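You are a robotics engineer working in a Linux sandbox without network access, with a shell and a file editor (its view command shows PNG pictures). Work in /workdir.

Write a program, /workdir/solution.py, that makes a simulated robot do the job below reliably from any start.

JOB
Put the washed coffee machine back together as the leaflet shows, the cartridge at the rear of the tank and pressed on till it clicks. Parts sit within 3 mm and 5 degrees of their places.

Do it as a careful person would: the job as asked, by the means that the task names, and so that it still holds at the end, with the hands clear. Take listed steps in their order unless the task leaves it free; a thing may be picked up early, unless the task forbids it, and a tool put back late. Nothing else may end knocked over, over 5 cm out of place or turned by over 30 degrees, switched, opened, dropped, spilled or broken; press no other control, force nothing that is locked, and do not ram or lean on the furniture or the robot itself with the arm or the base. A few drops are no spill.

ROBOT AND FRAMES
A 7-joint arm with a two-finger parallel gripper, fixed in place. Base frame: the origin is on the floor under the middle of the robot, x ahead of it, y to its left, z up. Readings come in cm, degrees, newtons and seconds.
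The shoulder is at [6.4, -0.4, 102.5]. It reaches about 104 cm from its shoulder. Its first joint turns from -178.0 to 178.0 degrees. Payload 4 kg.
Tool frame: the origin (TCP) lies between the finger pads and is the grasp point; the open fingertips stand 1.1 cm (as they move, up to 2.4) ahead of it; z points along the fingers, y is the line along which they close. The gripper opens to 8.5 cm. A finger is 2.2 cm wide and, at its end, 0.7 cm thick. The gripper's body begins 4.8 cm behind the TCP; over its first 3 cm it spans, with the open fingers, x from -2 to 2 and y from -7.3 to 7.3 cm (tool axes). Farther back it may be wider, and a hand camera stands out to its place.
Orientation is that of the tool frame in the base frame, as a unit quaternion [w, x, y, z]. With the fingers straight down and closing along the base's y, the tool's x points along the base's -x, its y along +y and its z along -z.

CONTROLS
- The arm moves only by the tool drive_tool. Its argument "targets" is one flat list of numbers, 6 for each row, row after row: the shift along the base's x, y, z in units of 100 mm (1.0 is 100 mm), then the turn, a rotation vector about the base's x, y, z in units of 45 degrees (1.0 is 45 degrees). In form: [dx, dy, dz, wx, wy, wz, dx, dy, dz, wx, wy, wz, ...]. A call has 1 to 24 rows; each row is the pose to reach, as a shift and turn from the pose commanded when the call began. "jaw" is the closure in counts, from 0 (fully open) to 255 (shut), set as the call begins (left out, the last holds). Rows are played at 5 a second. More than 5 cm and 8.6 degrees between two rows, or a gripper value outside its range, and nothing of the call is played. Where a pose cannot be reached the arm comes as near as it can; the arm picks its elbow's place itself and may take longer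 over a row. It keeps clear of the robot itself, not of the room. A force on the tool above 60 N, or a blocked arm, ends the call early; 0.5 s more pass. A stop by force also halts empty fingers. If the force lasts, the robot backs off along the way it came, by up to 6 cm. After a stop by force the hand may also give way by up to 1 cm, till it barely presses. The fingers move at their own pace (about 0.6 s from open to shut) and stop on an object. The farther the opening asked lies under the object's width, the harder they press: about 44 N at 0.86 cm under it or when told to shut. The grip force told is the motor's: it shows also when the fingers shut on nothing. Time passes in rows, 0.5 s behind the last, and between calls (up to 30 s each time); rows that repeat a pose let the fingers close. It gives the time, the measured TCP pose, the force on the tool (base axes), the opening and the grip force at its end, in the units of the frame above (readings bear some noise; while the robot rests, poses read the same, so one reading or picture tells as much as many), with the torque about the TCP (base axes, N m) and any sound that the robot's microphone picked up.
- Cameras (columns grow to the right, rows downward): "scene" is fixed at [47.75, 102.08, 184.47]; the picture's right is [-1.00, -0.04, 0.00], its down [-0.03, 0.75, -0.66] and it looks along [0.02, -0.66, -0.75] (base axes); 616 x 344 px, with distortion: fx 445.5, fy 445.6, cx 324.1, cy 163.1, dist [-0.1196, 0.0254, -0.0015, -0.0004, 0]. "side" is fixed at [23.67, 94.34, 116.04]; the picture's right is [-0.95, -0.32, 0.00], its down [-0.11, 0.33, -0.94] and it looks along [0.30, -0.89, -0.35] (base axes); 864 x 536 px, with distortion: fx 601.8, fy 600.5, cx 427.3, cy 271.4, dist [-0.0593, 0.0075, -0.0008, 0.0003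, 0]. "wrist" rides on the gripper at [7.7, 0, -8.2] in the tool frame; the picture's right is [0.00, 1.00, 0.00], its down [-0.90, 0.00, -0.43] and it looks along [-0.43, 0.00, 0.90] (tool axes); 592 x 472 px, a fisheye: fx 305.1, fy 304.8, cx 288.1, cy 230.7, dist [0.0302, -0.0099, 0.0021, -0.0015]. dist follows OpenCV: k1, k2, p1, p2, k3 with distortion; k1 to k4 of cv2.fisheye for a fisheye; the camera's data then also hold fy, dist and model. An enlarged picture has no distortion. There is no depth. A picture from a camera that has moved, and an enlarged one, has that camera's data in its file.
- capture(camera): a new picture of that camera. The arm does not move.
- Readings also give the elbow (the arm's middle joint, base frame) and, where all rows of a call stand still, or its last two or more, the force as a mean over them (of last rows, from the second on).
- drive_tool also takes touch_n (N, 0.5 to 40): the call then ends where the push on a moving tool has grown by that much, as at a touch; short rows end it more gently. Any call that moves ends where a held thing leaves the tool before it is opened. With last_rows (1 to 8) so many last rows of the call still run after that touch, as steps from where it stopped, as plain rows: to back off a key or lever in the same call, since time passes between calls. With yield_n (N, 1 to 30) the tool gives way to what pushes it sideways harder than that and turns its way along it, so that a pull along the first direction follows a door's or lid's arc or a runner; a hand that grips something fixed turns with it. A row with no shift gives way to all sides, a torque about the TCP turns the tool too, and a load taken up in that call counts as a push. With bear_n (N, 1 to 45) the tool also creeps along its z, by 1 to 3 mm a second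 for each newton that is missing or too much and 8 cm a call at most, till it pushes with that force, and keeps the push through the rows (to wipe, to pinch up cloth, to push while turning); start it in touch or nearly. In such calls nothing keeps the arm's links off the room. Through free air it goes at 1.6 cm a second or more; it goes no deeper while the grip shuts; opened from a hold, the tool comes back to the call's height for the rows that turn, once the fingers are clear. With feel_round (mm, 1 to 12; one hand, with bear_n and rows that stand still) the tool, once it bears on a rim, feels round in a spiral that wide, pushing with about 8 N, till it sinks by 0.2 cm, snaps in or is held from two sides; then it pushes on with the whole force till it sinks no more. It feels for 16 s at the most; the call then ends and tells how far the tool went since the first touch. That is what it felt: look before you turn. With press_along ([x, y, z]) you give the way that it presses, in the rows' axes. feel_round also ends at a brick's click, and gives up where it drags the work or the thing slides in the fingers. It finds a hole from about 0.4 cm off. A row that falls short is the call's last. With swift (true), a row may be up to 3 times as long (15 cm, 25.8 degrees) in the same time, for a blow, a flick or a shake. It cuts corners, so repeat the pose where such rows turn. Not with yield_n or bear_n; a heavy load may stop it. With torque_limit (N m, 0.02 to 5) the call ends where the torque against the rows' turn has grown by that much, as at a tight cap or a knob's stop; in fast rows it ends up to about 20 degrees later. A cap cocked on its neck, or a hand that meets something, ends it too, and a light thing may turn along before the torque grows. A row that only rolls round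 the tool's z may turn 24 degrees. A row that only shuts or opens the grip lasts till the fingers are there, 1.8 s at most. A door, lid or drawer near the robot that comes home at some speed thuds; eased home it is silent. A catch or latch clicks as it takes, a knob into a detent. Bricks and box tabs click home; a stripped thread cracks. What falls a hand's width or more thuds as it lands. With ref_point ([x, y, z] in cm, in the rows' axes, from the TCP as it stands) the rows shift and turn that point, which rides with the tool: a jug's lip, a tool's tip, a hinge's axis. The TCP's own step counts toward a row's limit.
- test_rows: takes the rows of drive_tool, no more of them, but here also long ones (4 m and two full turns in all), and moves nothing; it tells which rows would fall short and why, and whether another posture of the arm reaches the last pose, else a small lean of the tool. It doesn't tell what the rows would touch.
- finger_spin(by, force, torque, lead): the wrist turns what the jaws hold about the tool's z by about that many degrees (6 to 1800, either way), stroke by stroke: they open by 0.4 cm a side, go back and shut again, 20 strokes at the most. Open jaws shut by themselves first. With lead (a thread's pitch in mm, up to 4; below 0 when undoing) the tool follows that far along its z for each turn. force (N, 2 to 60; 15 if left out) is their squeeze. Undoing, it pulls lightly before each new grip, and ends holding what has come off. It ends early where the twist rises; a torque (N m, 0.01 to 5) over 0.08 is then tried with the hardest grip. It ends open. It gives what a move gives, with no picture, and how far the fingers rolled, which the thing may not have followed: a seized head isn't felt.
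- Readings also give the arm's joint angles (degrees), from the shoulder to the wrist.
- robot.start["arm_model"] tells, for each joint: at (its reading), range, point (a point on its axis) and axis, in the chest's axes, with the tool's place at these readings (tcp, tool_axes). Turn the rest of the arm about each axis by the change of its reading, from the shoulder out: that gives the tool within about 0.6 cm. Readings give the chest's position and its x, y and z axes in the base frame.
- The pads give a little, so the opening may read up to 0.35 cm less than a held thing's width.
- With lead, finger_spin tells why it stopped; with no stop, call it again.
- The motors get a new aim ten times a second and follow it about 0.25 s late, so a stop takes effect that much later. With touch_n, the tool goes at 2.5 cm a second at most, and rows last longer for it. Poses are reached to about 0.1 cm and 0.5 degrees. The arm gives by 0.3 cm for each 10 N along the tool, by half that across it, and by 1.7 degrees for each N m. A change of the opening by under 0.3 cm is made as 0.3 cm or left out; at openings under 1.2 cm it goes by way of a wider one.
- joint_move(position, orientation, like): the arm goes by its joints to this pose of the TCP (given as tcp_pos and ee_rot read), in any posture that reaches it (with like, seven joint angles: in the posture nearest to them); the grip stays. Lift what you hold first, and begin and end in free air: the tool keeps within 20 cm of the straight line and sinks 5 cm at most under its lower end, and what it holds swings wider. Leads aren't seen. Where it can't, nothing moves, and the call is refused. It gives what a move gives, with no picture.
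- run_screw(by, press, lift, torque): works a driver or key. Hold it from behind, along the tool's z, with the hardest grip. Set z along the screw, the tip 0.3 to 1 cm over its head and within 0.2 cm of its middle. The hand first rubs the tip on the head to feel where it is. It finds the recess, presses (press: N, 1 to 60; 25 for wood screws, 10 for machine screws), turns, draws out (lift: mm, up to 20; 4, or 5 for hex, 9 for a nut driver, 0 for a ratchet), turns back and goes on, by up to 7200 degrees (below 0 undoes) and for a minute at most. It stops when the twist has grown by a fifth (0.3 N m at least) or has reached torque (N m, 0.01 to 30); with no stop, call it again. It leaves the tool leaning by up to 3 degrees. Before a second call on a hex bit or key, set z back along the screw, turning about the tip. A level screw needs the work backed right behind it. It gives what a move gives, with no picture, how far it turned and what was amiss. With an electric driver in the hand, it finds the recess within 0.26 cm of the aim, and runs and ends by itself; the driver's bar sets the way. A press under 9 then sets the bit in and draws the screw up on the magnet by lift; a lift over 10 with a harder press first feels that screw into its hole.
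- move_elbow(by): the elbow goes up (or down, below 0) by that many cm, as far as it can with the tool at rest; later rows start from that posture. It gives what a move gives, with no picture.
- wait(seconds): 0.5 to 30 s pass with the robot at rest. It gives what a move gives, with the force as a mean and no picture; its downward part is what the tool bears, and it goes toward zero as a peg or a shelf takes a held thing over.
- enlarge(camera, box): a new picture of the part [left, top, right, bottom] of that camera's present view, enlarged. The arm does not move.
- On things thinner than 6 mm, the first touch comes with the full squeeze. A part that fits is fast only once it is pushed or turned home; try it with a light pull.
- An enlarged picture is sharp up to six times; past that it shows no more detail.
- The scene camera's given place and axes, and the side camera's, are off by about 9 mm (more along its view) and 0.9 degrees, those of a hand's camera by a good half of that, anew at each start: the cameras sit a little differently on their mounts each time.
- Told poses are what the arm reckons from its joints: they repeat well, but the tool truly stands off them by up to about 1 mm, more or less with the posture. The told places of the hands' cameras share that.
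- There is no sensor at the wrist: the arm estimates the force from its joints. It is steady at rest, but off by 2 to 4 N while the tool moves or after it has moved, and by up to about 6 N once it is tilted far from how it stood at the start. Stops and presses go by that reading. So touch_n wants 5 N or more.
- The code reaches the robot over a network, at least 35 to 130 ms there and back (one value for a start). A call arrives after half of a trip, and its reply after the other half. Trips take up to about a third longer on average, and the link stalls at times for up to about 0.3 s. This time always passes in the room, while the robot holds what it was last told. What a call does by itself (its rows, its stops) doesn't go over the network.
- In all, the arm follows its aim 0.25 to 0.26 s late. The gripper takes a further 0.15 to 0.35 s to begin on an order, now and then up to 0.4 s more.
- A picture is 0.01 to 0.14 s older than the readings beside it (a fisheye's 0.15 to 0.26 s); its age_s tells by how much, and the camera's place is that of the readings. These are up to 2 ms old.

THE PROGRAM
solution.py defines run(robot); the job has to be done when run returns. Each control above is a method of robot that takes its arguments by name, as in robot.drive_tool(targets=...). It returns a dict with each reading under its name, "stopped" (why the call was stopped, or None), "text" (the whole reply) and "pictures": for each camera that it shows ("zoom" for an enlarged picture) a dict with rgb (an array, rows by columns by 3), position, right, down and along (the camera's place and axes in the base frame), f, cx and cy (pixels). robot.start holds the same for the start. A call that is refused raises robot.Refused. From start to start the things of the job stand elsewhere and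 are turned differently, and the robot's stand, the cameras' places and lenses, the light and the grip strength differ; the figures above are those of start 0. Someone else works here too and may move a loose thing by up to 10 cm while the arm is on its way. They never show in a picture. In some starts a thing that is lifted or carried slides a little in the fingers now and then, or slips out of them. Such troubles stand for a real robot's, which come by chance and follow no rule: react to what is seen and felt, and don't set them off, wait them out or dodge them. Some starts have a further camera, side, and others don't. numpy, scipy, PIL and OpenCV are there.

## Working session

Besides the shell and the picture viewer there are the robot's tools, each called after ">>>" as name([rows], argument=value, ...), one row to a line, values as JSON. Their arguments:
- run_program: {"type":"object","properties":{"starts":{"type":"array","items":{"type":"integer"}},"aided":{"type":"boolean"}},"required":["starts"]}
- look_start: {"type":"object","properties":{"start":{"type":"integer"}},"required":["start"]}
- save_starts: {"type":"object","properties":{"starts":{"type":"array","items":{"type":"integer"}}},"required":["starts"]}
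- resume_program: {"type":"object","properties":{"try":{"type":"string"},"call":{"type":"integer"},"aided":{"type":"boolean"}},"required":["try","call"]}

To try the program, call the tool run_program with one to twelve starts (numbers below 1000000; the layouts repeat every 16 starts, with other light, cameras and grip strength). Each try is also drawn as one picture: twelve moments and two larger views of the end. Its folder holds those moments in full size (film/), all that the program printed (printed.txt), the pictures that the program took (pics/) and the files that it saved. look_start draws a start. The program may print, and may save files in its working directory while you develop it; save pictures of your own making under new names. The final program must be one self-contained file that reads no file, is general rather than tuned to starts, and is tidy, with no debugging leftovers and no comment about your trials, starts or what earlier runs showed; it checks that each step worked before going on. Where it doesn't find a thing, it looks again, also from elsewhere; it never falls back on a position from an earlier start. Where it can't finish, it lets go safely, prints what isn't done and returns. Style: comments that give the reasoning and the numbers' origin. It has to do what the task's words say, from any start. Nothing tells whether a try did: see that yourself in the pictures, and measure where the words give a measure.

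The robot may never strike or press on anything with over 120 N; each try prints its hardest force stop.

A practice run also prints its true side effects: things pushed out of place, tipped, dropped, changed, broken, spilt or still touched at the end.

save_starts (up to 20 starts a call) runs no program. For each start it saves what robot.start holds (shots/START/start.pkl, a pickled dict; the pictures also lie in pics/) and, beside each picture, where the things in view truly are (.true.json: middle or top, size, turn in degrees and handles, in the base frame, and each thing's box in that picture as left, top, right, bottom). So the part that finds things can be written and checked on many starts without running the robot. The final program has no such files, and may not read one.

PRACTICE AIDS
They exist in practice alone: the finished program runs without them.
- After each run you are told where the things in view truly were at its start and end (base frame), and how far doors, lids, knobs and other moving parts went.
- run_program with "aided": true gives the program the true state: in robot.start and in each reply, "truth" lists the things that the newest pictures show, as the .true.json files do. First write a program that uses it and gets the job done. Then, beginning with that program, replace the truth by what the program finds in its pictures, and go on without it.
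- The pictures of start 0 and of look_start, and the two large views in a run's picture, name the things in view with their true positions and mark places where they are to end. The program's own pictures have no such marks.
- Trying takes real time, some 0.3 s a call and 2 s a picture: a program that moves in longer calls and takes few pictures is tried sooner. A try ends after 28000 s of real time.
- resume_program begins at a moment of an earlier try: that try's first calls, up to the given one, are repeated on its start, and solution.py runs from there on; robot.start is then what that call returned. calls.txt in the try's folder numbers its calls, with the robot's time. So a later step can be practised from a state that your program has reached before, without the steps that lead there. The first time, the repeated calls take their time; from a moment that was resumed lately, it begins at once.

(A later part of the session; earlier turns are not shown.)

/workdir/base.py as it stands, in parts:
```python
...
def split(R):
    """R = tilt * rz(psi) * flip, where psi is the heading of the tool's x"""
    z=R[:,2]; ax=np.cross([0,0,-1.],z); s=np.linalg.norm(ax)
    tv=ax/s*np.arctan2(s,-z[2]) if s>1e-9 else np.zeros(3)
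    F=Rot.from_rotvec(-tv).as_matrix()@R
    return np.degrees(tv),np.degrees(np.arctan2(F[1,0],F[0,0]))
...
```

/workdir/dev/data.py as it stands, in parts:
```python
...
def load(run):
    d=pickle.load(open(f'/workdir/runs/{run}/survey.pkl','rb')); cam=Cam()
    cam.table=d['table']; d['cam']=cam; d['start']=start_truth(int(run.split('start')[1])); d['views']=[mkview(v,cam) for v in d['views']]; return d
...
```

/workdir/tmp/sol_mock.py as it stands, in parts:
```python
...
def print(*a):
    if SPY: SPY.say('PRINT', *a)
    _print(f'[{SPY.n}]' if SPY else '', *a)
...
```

View /workdir/tmp/m2041.png

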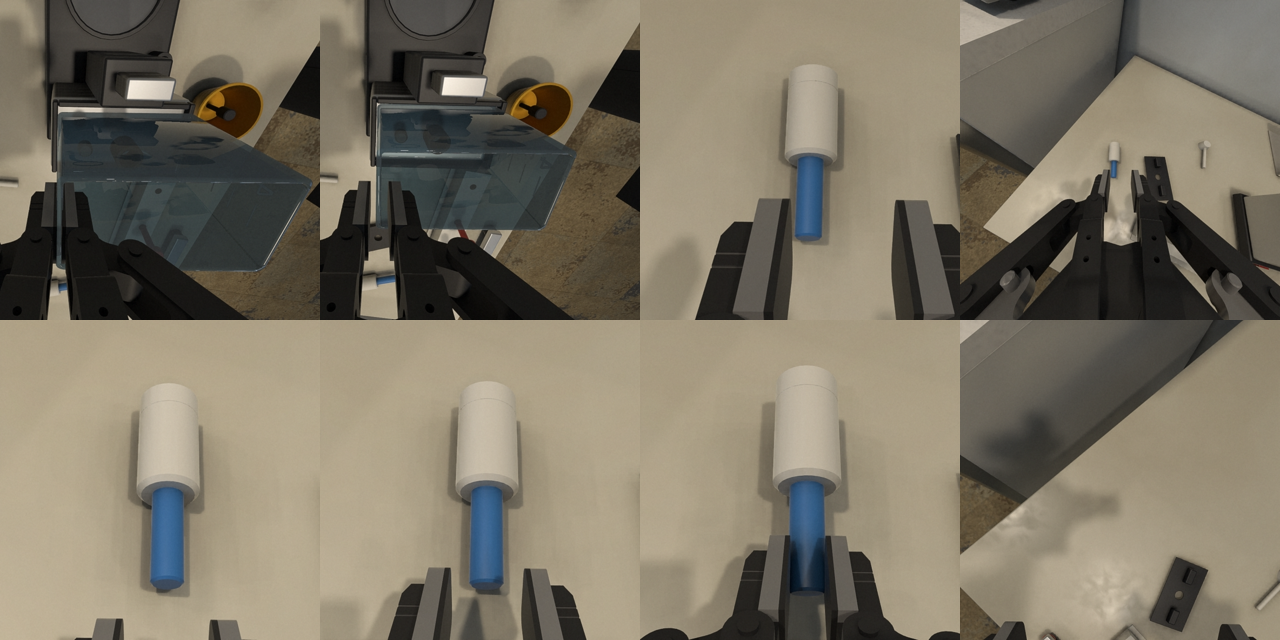

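```bash
cd /workdir; cat dev/carry.py; cat dev/resume.py; cat lg; cat dv; grep -n "^def route" -A95 src/e_scene.py
```

```text
import re,sys
for f in sys.argv[1:]:
    on=False; out=[]
    for l in open(f):
        if '> put' in l: out.append('\n'+l.split('put')[1].strip()+': '); on=True
        if on and '> line_up' in l: on=False
        if on and ' . ' in l:
            m=re.search(r'\. (\w+) \d+ (\{.*?\})? *\[(.*?)\]',l); p=[float(x) for x in m.group(3).split()]; out.append(f"{m.group(1)[0]}({p[0]:.0f},{p[1]:.0f},{p[2]-74:.0f})")
    print(f,''.join(out))
"""resume.py RUN CALL : builds solution.py that goes on from the saved state at that call"""
from show import *
d=loadrun(sys.argv[1]); n=int(sys.argv[2])
st=[s for s in d['shots'] if s['kind']=='state' and s['n']==n][0]
start=dict(d['start']); start['pictures']={k:dict(v,rgb=np.asarray(v['rgb'])) for k,v in start['pictures'].items() if k!='side'}
import zlib,base64
open('/workdir/tmp/res.py','w').write('import zlib, base64\nRESUME = zlib.decompress(base64.b64decode(%r))\n'%base64.b64encode(zlib.compress(pickle.dumps(dict(start=start,state=st)))))
os.system('cd /workdir && python3 build.py dev/truthpose.py dev/spy.py tmp/res.py')
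#!/bin/sh
# lg RUN FROM TO [pattern to drop] : log lines between these calls
awk -v a=$2 -v b=$3 '{n=substr($0,2,4)+0; if (n>=a && n<=b) print}' /workdir/runs/$1/log.txt | grep -Ev "${4:-^$}" | sed 's/stopped in row \([0-9]*\): the force on the tool changed.*/TOUCH@\1/; s/  */ /g' | cut -c1-${W:-190}
#!/bin/sh
cd /workdir && python3 build.py dev/truthpose.py dev/spy.py
117:def route(arm, scene, goal, hands, least, may_rise=True, carrying=False, in_stages=False):
118-    """A way up, joint angles that swing over, and a way down to a pose. `hands` are the hand's
119-    balls as its fingers move, which they do before it goes down. It is the lowest route that keeps
120-    2.5 cm from everything, or as near to that as its ends allow, and that over a distance is
121-    nowhere too low. `in_stages` it may be only the first stretch of a lower route, with no way
122-    down. None if no route is free."""
123-    ends, held = np.array([arm.pose, goal]), [hands[0], hands[0], np.concatenate(hands), hands[-1]]
124-    lowest = [np.min(placed(pose, balls) @ [0, 0, 1, -1]) for pose, balls in zip(ends, held[1:])]
125-    lowest[0] = lowest[0] if may_rise else np.inf
126-    near = np.linalg.norm((goal - arm.pose)[:2, 3]) < 6 and np.linalg.norm(rotvec(goal @ inv(arm.pose))) < 30
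127-    heights = [0] * bool(near) + list(np.arange(least + 1.5, scene.height + 52, 3))
128-    kinds = [('straight', False, 0)] * bool(carrying) + [
129-        (kind, plumb, worse + 0.2 * bool(carrying))
130-        for kind, plumb, worse in (('arc', False, 0), ('arc', True, 0.3), ('round', False, 0.5))]
131-    best, stage = (-np.inf, None, 0), None
132-    for (kind, plumb, worse), height in itertools.product(kinds, heights):
133-        if best[0] > -0.15 - worse:
134-            break
135-        up, down = (arm.rise(pose, height - low if height - low > 0.7 else 0, plumb) for pose, low in zip(ends, lowest))
136-        angles = swing_angles(arm, scene, arm.angles if len(up) == 1 else arm.angles_for(up[-1], arm.angles[4]),
137-                              arm.angles_for(down[-1], arm.posture(goal)[3]), kind)
138-        if angles is None:
139-            continue
140-        over = arm.forward(angles)
141-        legs = [np.concatenate([leg[:1], paced(leg, 2.0)]) if len(leg) > 1 else leg
142-                for leg in (up, over, down[-1:], down[::-1])]
143-        around = [arm_balls(arm, leg, balls) for leg, balls in zip(legs, held)]
144-        gaps = np.concatenate([scene.clearance(leg) for leg in around])
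145-        gone = np.linalg.norm(np.concatenate(legs)[:, None, :3, 3] - ends[:, :3, 3], axis=-1)
146-        spare = gaps - np.minimum(2.5, np.min(gaps[[0, -1]] + 0.1 * gone, 1))
147-        if not near:
148-            spare[len(legs[0]):-len(legs[3])] -= 0.1 * np.concatenate([scene.too_low(leg, least) for leg in around[1:3]])
149-        if gaps.min() > min(0.3, gaps[0], gaps[-1]) - 0.1 and spare.min() - worse > best[0] + 0.02:
150-            best = (spare.min() - worse, (up, angles, down[::-1]), height)
151-        last_free = np.argmax(spare < -0.1) - 1 - len(legs[0])
152-        if in_stages and kind == 'straight' and not stage and 0 < last_free < len(legs[1]):
153-            end = legs[1][last_free]
154-            if np.linalg.norm((end - up[-1])[:2, 3]) > 6 and np.isfinite(arm.strain(end)):
155-                stage = ((up, angles[:1 + np.linalg.norm(over - end, axis=(1, 2)).argmin()], None), height)
156-    return stage[0] if stage and stage[1] < best[2] - 4 else best[1]
157-
158-
159-@functools.lru_cache(maxsize=None)
160-def sight_frames():
161-    """Frames whose z looks down at the origin, up to 50 degrees off the vertical, rolled all round."""
162-    return np.array([turn(radial(side), slant) @ turn(Z, roll) @ FINGERS_DOWN
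163-                     for slant in range(0, 51, 10) for side in range(0, 360 if slant else 1, 30)
164-                     for roll in range(0, 360, 20)])
165-
166-
167-def viewpoints(arm, scene, camera, target, distance, balls):
168-    """Tool poses that put the target 14 degrees above the middle of the wrist picture, clear of
169-    the fingers, with their costs and their lines of sight."""
170-    sights = sight_frames()
171-    poses = shift(target) @ sights @ shift(0, 0, -distance) @ turn(X, -14) @ inv(camera.on_tool)
172-    cost = arm.strain(poses) + np.abs(arm.posture(poses)[:, 5]) / 200 + shunning(poses, scene.failed)
173-    fit_for_it = np.isfinite(cost)
174-    poses, cost, sights = poses[fit_for_it], cost[fit_for_it], sights[fit_for_it]
175-    clear = scene.clearance(arm_balls(arm, poses, balls), most=4) >= 4
176-    return poses[clear], cost[clear], sights[clear, :3, 2]
```

```bash
cd /workdir; cat src/f_plan.py
```

```text
from e_scene import *


# ----------------------------------------------------------------------------------------
# Choosing grips. A part has to be held in a way that suits both where it lies and where it is
# to go. Where there is none, it is set down on the way and taken again.
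# ----------------------------------------------------------------------------------------
# The open fingers stand this far off each side of a part: three times the camera's usual error.
# Where room is short, as in the machine, less has to do.
GAP, TIGHT_GAP = 0.5, 0.3
# The hand comes in along its fingers from this far, where the camera sees past their tips.
APPROACH = 6.0
# How far the fingertips pass a site, how far it is off the pads' middle line, and the cost of that.
BITES = [(2.0, 0, 0), (1.3, 0, 0.1), (0.8, 0, 0.3), (0.5, 0, 0.7),
         (0.8, 0.5, 0.7), (0.8, -0.5, 0.7), (0.45, 0.6, 1.3), (0.45, -0.6, 1.3), (0.35, 0.8, 2.0), (0.35, -0.8, 2.0)]
# Setting a part down and taking it again costs as much as a poor grip.
REGRIP = 3.0
# A part that slips nearer than this (cm) to the table's front edge may bounce or roll over it.
INLAND = 18.0
# Where the wrist camera sits and the way that it looks, in the tool's frame.
EYE, SIGHT = np.array([7.7, 0, -8.2]), np.array([-0.43, 0, 0.9])


def opened(width, gap=GAP):
    return min(round(width + 2 * gap, 1), FULL_OPENING)


def hands(openings):
    """The hand's balls for each of these openings."""
    return np.array([hand_balls(round(float(opening), 1)) for opening in openings])


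@functools.lru_cache(maxsize=None)
def grips(name):
    """All the ways to hold a part: tool poses in its frame, their widths and their costs."""
    part, found = PARTS[name], []
    for site in part.sites:
        z = unit(np.cross(site.across, np.cross(-Z if abs(site.across[2]) < 0.9 else X, site.across)))
        poses, costs = zip(*[(frame(site.point, np.cross(y, z), y, z) @ turn(Y, lean)
                              @ shift(side, 0, bite - fingertip(site.width)), site.cost + cost)
                             for y in (site.across, -site.across) for lean in range(0, 360, 10)
                             for bite, side, cost in BITES])
        poses, costs = np.array(poses), np.array(costs)
        # Nothing but the pads may touch the part, neither on the way in nor while they shut.
        for opening, back in [(site.width + 0.4, 0)] + [(opened(site.width), back) for back in (0, 1.5, 3, APPROACH)]:
            balls = placed(shift(0, 0, site.headroom) @ poses @ shift(0, 0, -back), hand_balls(round(opening, 1)))
            free = gaps_to(part.model, np.eye(4), balls, 0.3).min(-1) > (0.25 if back else 0.1)
            poses, costs = poses[free], costs[free]
        found.append((poses, np.full(len(poses), site.width), costs))
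    return [np.concatenate(column) for column in zip(*found)]


class Station:
    """A place for a part, in its `base` or on the table; it comes in straight down by `depth`.
    `cost` holds what each grip (a column) costs there in each way that the hand may stand (a
    row). At first that is `extra` and the strain on the arm; `check` adds the nearness of other things.
    With `tilts`, a choice of poses at that place, the part is left there to fall over or, before it is
    taken, is slid there."""

    def __init__(self, planner, pose, base=None, depth=0.0, extra=0.0, tilts=None):
        self.planner, self.pose, self.base, self.depth, self.tilts = planner, pose, base, depth, tilts
        self.approach, self.gap = (APPROACH / 2, TIGHT_GAP) if base == 'machine' else (APPROACH, planner.gap)
        if base == 'block' and planner.name == 'scoop':
            # Its bowl, 2.4 cm wider than its handle, has to slide down between the fingers.
            self.gap += 1.2
        falls = np.arange(0, planner.part.fall + 0.1, 0.5) if base else [0]
        likenesses = planner.part.likenesses()
        if planner.name == 'pipe' and not base:
            # Its ends are alike, so where it lies either may become its top.
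            likenesses = [*likenesses, *(shift(2 * planner.part.model.middle) @ turn(X, 180) @ likenesses)]
        self.ways = [(shift(0, 0, fall) @ pose @ tilt @ likeness, roll, fall) for tilt in tilts or [np.eye(4)]
                     for likeness in likenesses for roll in planner.rolls for fall in falls]
        self.seated = np.array([fall == 0 for _, _, fall in self.ways])
        tools = np.array([self.tool(way, slice(None)) for way in range(len(self.ways))])
        _, _, up = np.moveaxis(tools[..., 2, :3], -1, 0)
        tips = tools[..., 2, 3] + up * fingertip(planner.widths) - 1.1 * np.abs(tools[..., 2, 0])
        likely = (up < 0.1) & (tips > planner.scene.height + 0.1)
        tools, arm = tools[likely], planner.arm
        self.cost = np.full(likely.shape, np.inf, np.float32)
        # An upright hand sees and feels best, and a camera that looks up can't line a part up with its holder.
        blind = np.maximum(angle_between(tools[:, :3, :3] @ SIGHT, -Z) - 65, 0) * bool(base)
        self.cost[likely] = (np.max([arm.strain(poses) for poses in (tools, *self.ends(tools))], 0) + (blind / 15) ** 2
                             + (angle_between(tools[:, :3, 2], -Z) / 60) ** 2 + shunning(tools, planner.scene.failed))
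        if base == 'machine' and planner.name == 'basket lid':
            # It meets the leaning basket with its back edge first, and would swing in pads that close across the machine.
            self.cost[likely] += (tools[:, :3, 1] @ pose[:3, 1]) ** 2
        self.cost += np.array([[(roll / 6) ** 2 + 0.7 * fall + extra] for _, roll, fall in self.ways])
        self.checked = ~np.isfinite(self.cost).any(0)

    def tool(self, way, grip):
        pose, roll, _ = self.ways[way]
        return pose @ self.planner.grips[grip] @ shift(0, 0, 1.5) @ turn(X, roll) @ shift(0, 0, -1.5)

    def ends(self, tools):
        """Where the hand is, clear of the station, without the part and with it."""
        return tools @ shift(0, 0, -self.approach), shift(0, 0, self.depth + 1.2) @ tools

    def check(self, chosen):
        planner = self.planner
        ways, columns = np.nonzero(np.isfinite(self.cost[:, chosen]))
        columns = chosen[columns]
        tools = np.array([self.tool(way, grip) for way, grip in zip(ways, columns)])
        shut, wide = hands(planner.widths[columns]), hands(opened(w, self.gap) for w in planner.widths[columns])
        back, above = self.ends(tools)
        gaps = np.full(len(tools), 1.5)
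        for poses, balls in ((tools, wide), (tools, shut), (tools @ shift(0, 0, -2), wide), (back, wide),
                             (shift(0, 0, self.depth / 2) @ tools, shut), (above, shut)):
            free = gaps > 0.2
            # The table is flat and its height is known well, so the hand may go nearer to it.
            gaps[free] = np.minimum(gaps[free], planner.scene.clearance(
                arm_balls(planner.arm, poses[free], balls[free]), [planner.name], 1.5, table_spare=0.6))
        # A part that slides the last of the way must not land on the hand.
        falling = ~self.seated[ways]
        if falling.any():
            after = np.array([inv(pose) @ shift(0, 0, fall) for pose, _, fall in self.ways])[ways[falling]] @ tools[falling]
            room = np.min([gaps_to(planner.part.model, np.eye(4), placed(after @ shift(0, 0, -out), wide[falling]), 1).min(-1)
                           for out in (0, 1.5, 3)], 0)
            gaps[falling] *= room > 0.15
        self.cost[ways, columns] += np.where(gaps > 0.2, 2 * (1 - gaps / 1.5) ** 2, np.inf)
        if self.base and len(ways):
            # The camera should see the part as it waits over its holder; its line of sight is a row of balls.
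            middle = apply(self.pose, planner.part.model.middle) + (self.depth + 1.2) * Z
            sight = np.linspace(placed(above, np.array([[*EYE, 0.3]]))[:, 0], [*middle, 0.3], 30, axis=1)
            self.cost[ways, columns] += 2.5 * (planner.scene.clearance(sight, [planner.name], 0.5) < 0)
        self.checked[chosen] = True


class Planner:
    """Finds the cheapest way to get a part to its seat, from where it lies or, with `held` (the
    tool's pose in its frame, and the width), from the hand."""

    def __init__(self, arm, scene, name, held=None):
        self.arm, self.scene, self.name, self.part, self.held = arm, scene, name, PARTS[name], held
        self.grips, self.widths, self.costs = grips(name)
        self.block = scene.poses.get('block')
        if held:
            self.grips, self.widths, self.costs = (
                np.concatenate([[own], rest]) for own, rest in zip((*held, 0), grips(name)))

    def next_step(self, seat, to_seat=True):
        """The station that the hand goes to next, the part's pose and the tool's there, and the
        grip's width. Without `to_seat` the part is set down on the way in any case."""
        for self.total, self.path in self.plans(seat, to_seat):
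            if self.path:
                station, grip = self.path[0]
                way = np.where(station.seated | bool(self.held), station.cost[:, grip], np.inf).argmin()
                if not station.base:
                    station.pose = station.ways[way][0]
                return station, station.ways[way][0], station.tool(way, grip), self.widths[grip], self.grips[grip]
        raise NoGrip(f'no grip gets the {self.name} to its place')

    def plans(self, seat, to_seat):
        """The best plan by ever more daring means; its steps are None where there is none."""
        # Rolling the hand about its x gains reach, but the part has to tip as it is taken or let go.
        for self.gap, self.rolls in ((GAP, [0]), (TIGHT_GAP, [0, -2, 2]), (GAP, [0, -4, 4, -8, 8, -14, 14])):
            start = None if self.held else self.present()
            goal = Station(self, seat, 'machine', self.part.depth)
            best = self.cheapest(start, goal, []) if to_seat else (np.inf, None)
            if best[0] > 2.5 * REGRIP:
                best = min(best, self.cheapest(start, goal, self.stopovers(), to_seat), key=lambda plan: plan[0])
            yield best
            if not self.held and self.lies_flat():
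                stopovers = self.stopovers()
                yield from (self.cheapest(slid, goal, stopovers, to_seat) for slid in self.slides())
        # A part that has fallen over may be beyond that. It is then set down on an edge, as nearly
        # the right way up as the hand can bring it, and falls the rest of the way.
        part, self.rolls = self.part, [0]
        down = -part.rests[0][2, :3] @ part.likenesses()[:, :3, :3]
        fallen = 180 if self.held else angle_between(down @ start.pose[:3, :3].T, -Z).min()
        for spot, _, _ in sorted(self.free_spots(), key=lambda place: -place[1])[:1]:
            for tilt in np.arange(15, fallen - 10, 15):
                tilts = [part.grounded(turn(Z, yaw) @ part.rests[0] @ turn(radial(side), tilt))
                         for yaw in range(0, 360, 45) for side in (range(0, 360, 45) if part.turns else [90])]
                yield self.cheapest(start, Station(self, shift(spot), tilts=tilts), [])

    def present(self):
        base = self.scene.bases.get(self.name)
        return Station(self, self.scene.poses[self.name], base, {'machine': self.part.depth, 'block': BLOCK_DEPTH}.get(base, 0))

    def room_at(self, spots):
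        """How far these points are from the other things, up to 14 cm."""
        balls = np.concatenate([spots, 0 * spots[..., :1]], -1)
        return np.min([gaps_to(model, pose, balls, 14) for model, pose in self.scene.bodies(without=[self.name])], 0)

    def lies_flat(self):
        """On its broad side the tank is too wide for the fingers, and can only be had by a wall of its mouth."""
        return self.name == 'tank' and self.name not in self.scene.perched and abs(self.scene.poses['tank'][2, 0]) > 0.98

    def slides(self):
        """The three best places nearby to which the flat tank can be slid, there to be turned to any side."""
        scene, pose, reach = self.scene, self.scene.poses[self.name], np.linalg.norm(self.part.model.half[1:])
        middle = apply(pose, self.part.model.middle)
        moves = np.array([0 * X] + [far * radial(side) for far in (3, 6, 10, 15) for side in range(0, 360, 30)])
        ways = np.r_[middle[:2], scene.height + 1] + np.linspace(0 * moves, moves, 8)
        room, ends = self.room_at(ways), apply(inv(scene.table), ways[-1])
        radius = np.linalg.norm((ways[-1] - self.arm.shoulder)[:, :2], axis=1)
        free = np.all(room > min(room[0, 0], reach) - 0.2, 0) & np.all(np.abs(ends[:, :2]) < TABLE_HALF - reach - 2, 1)
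        # An upright hand reaches out to 68 cm.
        merit = 3 * np.minimum(room[-1], reach + 1) - np.linalg.norm(moves, axis=1) / 5 - 2 * np.maximum(radius - 64, 0)
        for best in [index for index in np.argsort(-merit) if free[index]][:3]:
            yield Station(self, shift(middle + moves[best]),
                          tilts=[turn(Z, yaw) @ shift(-middle) @ pose for yaw in range(0, 360, 15)])

    def free_spots(self):
        """The four best free places on the table in easy reach, each with the room that there is round
        it and what it is worse by than the first."""
        scene, part = self.scene, self.part
        x, y = np.meshgrid(np.arange(-46, 47, 2.0), np.arange(-28, 15, 2.0))
        spots = apply(scene.table, np.column_stack([x.ravel(), y.ravel(), np.ones(x.size)]))
        radius = np.linalg.norm(spots[:, :2] - self.arm.shoulder[:2], axis=1)
        room = self.room_at(spots)
        # The longer a part is carried, the likelier it is to slip on the way.
        here = scene.poses.get(self.name, self.arm.pose)
        carried = sum(np.linalg.norm(spots[:, :2] - pose[:2, 3], axis=1) for pose in (here, scene.poses['machine']))
        inland = np.minimum(y.ravel() + TABLE_HALF[1], INLAND)
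        merit = np.where(room > np.linalg.norm(part.model.half[:2]) + 2.5,
                         np.minimum(room, 10) + inland / 2 - np.abs(radius - 50) / 3 - carried / 6, -np.inf)
        found, most = [], merit.max()
        while len(found) < 4 and np.isfinite(merit.max()):
            best = merit.argmax()
            found.append((spots[best] - Z, room[best], (most - merit[best]) / 4))
            merit[np.linalg.norm(spots - spots[best], axis=1) < 12] = -np.inf
        return found

    def stopovers(self):
        """The part's steady rests on the free spots, and the hole in the block that suits it."""
        scene, part, stations = self.scene, self.part, []
        for (spot, room, worse), rest in itertools.product(self.free_spots(), part.rests[:part.steady]):
            turns = part.turns if abs(rest[2, 2]) > 0.99 else 1
            if room > np.abs(apply(rest, part.model.points)[:, :2]).max() + 2.5:
                stations += [Station(self, shift(spot) @ turn(Z, yaw) @ rest, extra=worse)
                             for yaw in (np.arange(0, 360 / turns, 45) if turns else [0])]
        if self.name in BLOCK_HOLES and 'block' in scene.poses:
            stations += [Station(self, scene.poses['block'] @ BLOCK_HOLES[self.name] @ turn(Z, yaw), 'block', BLOCK_DEPTH)
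                         for yaw in (range(0, 360, 30) if part.turns else [0])]
        return stations

    def cheapest(self, start, goal, stopovers, to_seat=True):
        """The cost and the (station, grip) steps of the best plan with up to two stopovers. Plans
        are made on what is known, and what they rely on is then checked, till one holds."""
        stations = [goal, *stopovers] + [start] * (not self.held)
        first = np.where(np.arange(len(self.grips)) == 0, 0, np.inf)

        def rows(station):
            # Unchecked grips are expected to cost a little more, or all would be checked in turn.
            return np.array([station.cost.min(0), station.cost[station.seated].min(0)]) + 0.7 * ~station.checked

        put, take = table = np.stack([rows(station) for station in stations], 1)
        between = slice(1, 1 + len(stopovers))
        while True:
            # onward[n][s, g]: the cost from bringing the part to station s in grip g, with n stopovers left.
            onward = []
            left = np.r_[0, np.full(len(stopovers), np.inf)]
            for _ in range(3):
                onward.append(put[:len(left)] + self.costs + left[:, None])
                left[1:] = REGRIP + (take[between] + onward[-1].min(0)).min(1)
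            if not to_seat:
                onward[-1][0] = np.inf
            path, through = [], []
            here, taking = start, (first if self.held else take[-1])
            total = np.min(taking + onward[-1].min(0))
            if not np.isfinite(total):
                return np.inf, None
            for ahead in onward[::-1]:
                costs = taking + ahead
                index, grip = np.unravel_index(costs.argmin(), costs.shape)
                for station in filter(None, (here, stations[index])):
                    path.append((station, grip))
                    through.append(costs[index])
                here, taking = stations[index], take[index]
                if here is goal:
                    break
            if all(station.checked[grip] for station, grip in path):
                return total, path
            for (station, grip), costs in zip(path, through):
                if not station.checked[grip]:
                    order = np.argsort(costs)
                    station.check(order[~station.checked[order] & np.isfinite(costs[order])][:16])
                    table[:, stations.index(station)] = rows(station)
```

```bash
cd /workdir; timeout 500 ./mocks 9 9; cat tmp/mocks.txt; cp tmp/sol_042.py solution.py; python3 dev/carry.py tmp/mock9/log.txt | cut -c1-260; grep -n "cartridge" tmp/mock9/log.txt | head -20 | cut -c1-200
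```

```text
9:       1 9 calls 353 pics 168 sim 756 real 72
tmp/mock9/log.txt 
tank: d(58,24,29)j(62,19,26)d(62,19,29)j(68,11,29)d(68,11,23)
cartridge: d(63,49,19)j(57,50,10)j(62,23,22)d(62,23,6)
cartridge: d(62,22,34)j(66,11,31)d(66,11,31)
pipe: d(54,30,16)d(54,30,19)d(54,30,22)j(57,24,26)d(57,24,28)j(60,16,31)d(60,16,37)j(63,11,37)d(63,11,34)
tank lid: d(60,34,8)j(60,28,14)d(60,28,20)j(59,20,24)d(59,20,29)j(59,10,28)d(59,10,28)
jug: d(72,-26,25)j(70,-19,21)d(70,-19,26)j(68,-12,22)d(68,-12,26)j(65,-3,25)d(65,-3,13)
jug lid: d(54,-44,5)d(54,-44,8)j(56,-37,9)d(56,-37,11)j(59,-27,13)d(59,-27,17)j(62,-14,17)j(65,-3,17)d(65,-3,16)
tube: d(54,23,15)d(54,23,29)j(57,16,29)d(57,16,35)j(65,-3,35)d(65,-3,23)
bracket: d(55,-11,5)d(55,-11,17)j(61,-0,20)d(61,-0,26)j(64,5,26)d(64,5,21)
basket: d(50,-20,8)d(50,-20,19)j(56,-14,20)d(56,-14,26)j(62,-10,23)j(66,-7,22)d(66,-7,22)
mesh: d(48,7,30)j(60,1,27)j(65,-3,27)d(65,-3,25)
basket lid: d(59,-31,11)d(59,-31,14)j(61,-22,17)d(61,-22,20)j(63,-15,21)d(63,-15,26)j(65,-3,26)d(65,-3,24)
scoop: d(75,25,22)j(65,25,22)d(65,25,4)
scoop: d(63,27,22)j(50,28,10)d(50,28,10)
scoop: d(54,23,15)d(54,23,30)j(56,17,29)d(56,17,36)j(59,3,36)d(59,3,17)
outlet arm: d(55,30,16)d(55,30,23)j(59,18,25)d(59,18,29)j(64,4,27)d(64,4,27)
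72:[  35   59.7]  > find cartridge
96:[  35   59.7]  fit cartridge sup 0.80 n 300 moved [0. 0. 0.] [ 0.  0. -0.]
198:[  62   95.1] > take cartridge
208:[  68  106.4]   > refit cartridge
209:[  68  106.4]    fit cartridge sup 0.80 n 300 moved [0. 0. 0.] [ 0.  0. -0.]
210:[  68  106.4]    fit cartridge sup 0.80 n 300 moved [0. 0. 0.] [ 0.  0. -0.]
215:[  71  107.9]  > refit cartridge
216:[  71  107.9]   fit cartridge sup 0.80 n 300 moved [0. 0. 0.] [ 0.  0. -0.]
217:[  71  107.9]   fit cartridge sup 0.80 n 300 moved [0. 0. 0.] [ 0.  0. -0.]
221:[  73  110.8]  > refit cartridge
222:[  73  110.8]   fit cartridge sup 0.80 n 300 moved [0. 0. 0.] [ 0.  0. -0.]
223:[  73  110.8]   fit cartridge sup 0.80 n 300 moved [0. 0. 0.] [ 0.  0. -0.]
230:[  77  116.1]   fit cartridge sup 0.80 n 300 moved [0. 0. 0.] [ 0. -0. -0.]
231:[  77  116.1]   fit cartridge sup 0.80 n 300 moved [0. 0. 0.] [ 0.  0. -0.]
234:[  77  116.1] > put cartridge
250:[  83  127.3]  > line_up cartridge
253:[  84  127.3]    fit cartridge sup 0.80 n 300 moved [0. 0. 0.] [ 0. -0.  0.]
254:[  84  127.3]    fit cartridge sup 0.80 n 300 moved [0. 0. 0.] [ 0. -0.  0.]
258:[  85  128.4]  > lower cartridge
266:[  90  135.8]  > refit cartridge
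```

```bash
cd /workdir; python3 - <<'E'
import json,glob
for f in sorted(glob.glob('runs/042_start2041/pics/*.json'))[20:32]:
    d=json.load(open(f)); print(f.split('/')[-1], d.get('position'), d.get('along'))
E
python3 - <<'E'
from PIL import Image
im=Image.new('RGB',(1280,400))
for i,n in enumerate(['07_167s','08_191s']):
    a=Image.open(f'/workdir/runs/042_start2041/film/{n}.png').convert('RGB'); print(a.size); im.paste(a.resize((640,int(640*a.size[1]/a.size[0]))),(i*640,0))
im.save('/workdir/tmp/m2041b.png')
E
```

```text
064_zoom.json [57.13, 31.79, 93.03] [0.0487, -0.4278, -0.9026]
071_zoom.json [69.17, 3.93, 111.38] [-0.0793, 0.4289, -0.8999]
072_zoom.json [69.17, 3.93, 111.38] [-0.0793, 0.429, -0.8999]
074_zoom.json [69.21, 3.84, 104.85] [-0.0798, 0.4286, -0.8999]
081_zoom.json [69.17, 4.03, 105.61] [-0.085, 0.4253, -0.901]
089_zoom.json [50.04, 44.88, 102.17] [0.4384, 0.0509, -0.8974]
090_zoom.json [50.04, 44.88, 102.16] [0.4384, 0.0509, -0.8974]
092_zoom.json [50.09, 44.91, 91.89] [0.4352, 0.0405, -0.8994]
095_zoom.json [52.63, 45.65, 89.65] [0.4403, 0.0466, -0.8966]
099_zoom.json [54.42, 46.15, 89.16] [0.4395, 0.0459, -0.8971]
108_zoom.json [57.31, 52.48, 115.96] [0.0169, -0.1836, -0.9829]
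111_zoom.json [64.9, 24.2, 107.83] [-0.2348, 0.6589, -0.7146]
(640, 400)
(640, 400)
```

```bash
cd /workdir; cmp solution.py runs/042_start2040/solution.py && echo "solution.py is the file that ran in 042"; python3 -c "import solution; print(solution.run)"; grep -nE "^(import|from) " solution.py; grep -niE "truth|pickle|open\(|debug|todo|trial|layout|practice|earlier run|start [0-9]" solution.py; grep -n "print(" solution.py; head -30 solution.py; grep -H "slipped" runs/042_start*/printed.txt | sed 's/runs.042_//; s/.printed.txt//'
```

```text
solution.py is the file that ran in 042
<function run at 0x7f38481698a0>
8:import collections
9:import contextlib
10:import copy
11:import functools
12:import itertools
14:import numpy as np
15:import cv2
16:from numpy.linalg import inv
17:from scipy.ndimage import gaussian_filter1d, maximum_filter
18:from scipy.spatial import ConvexHull
19:from scipy.spatial.transform import Rotation, Slerp
2642:            print(f"The {name} doesn't sit well and is set right.")
2668:                print(f'Trying again: {trouble}.')
2691:        print(f'Stopping: {trouble}.')
2694:    print(f'Not done: {", ".join(open_steps)}.' if open_steps else 'The coffee machine is together again.')
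"""Puts the coffee machine back together, in the order of its leaflet.

Each part has a model of simple solids, whose edges are fitted to the wrist camera's pictures to
tell where the part is. A grip is chosen that suits both that place and the part's seat. The part
is lined up over its seat by sight, lowered by feel and looked at again before the next is taken.
What has slipped or been moved is looked for anew.
"""
import collections
import contextlib
import copy
import functools
import itertools

import numpy as np
import cv2
from numpy.linalg import inv
from scipy.ndimage import gaussian_filter1d, maximum_filter
from scipy.spatial import ConvexHull
from scipy.spatial.transform import Rotation, Slerp

# ----------------------------------------------------------------------------------------
# Poses: 4 x 4 matrices, lengths in cm, angles in degrees.
# ----------------------------------------------------------------------------------------
X, Y, Z = np.eye(3)


def unit(v):
    v = np.asarray(v, float)
    return v / np.maximum(np.linalg.norm(v, axis=-1, keepdims=True), 1e-12)

start2041:Trying again: the cartridge has slipped out of the fingers.
start2044:Trying again: the tank lid has slipped out of the fingers.
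start2045:Trying again: the cartridge has slipped out of the fingers.
start2047:Trying again: the outlet arm has slipped out of the fingers.
start2048:Trying again: the tube has slipped out of the fingers.
start2048:Trying again: the tube has slipped out of the fingers.
start2048:Trying again: the scoop has slipped out of the fingers.
start2048:Trying again: the scoop has slipped out of the fingers.
```

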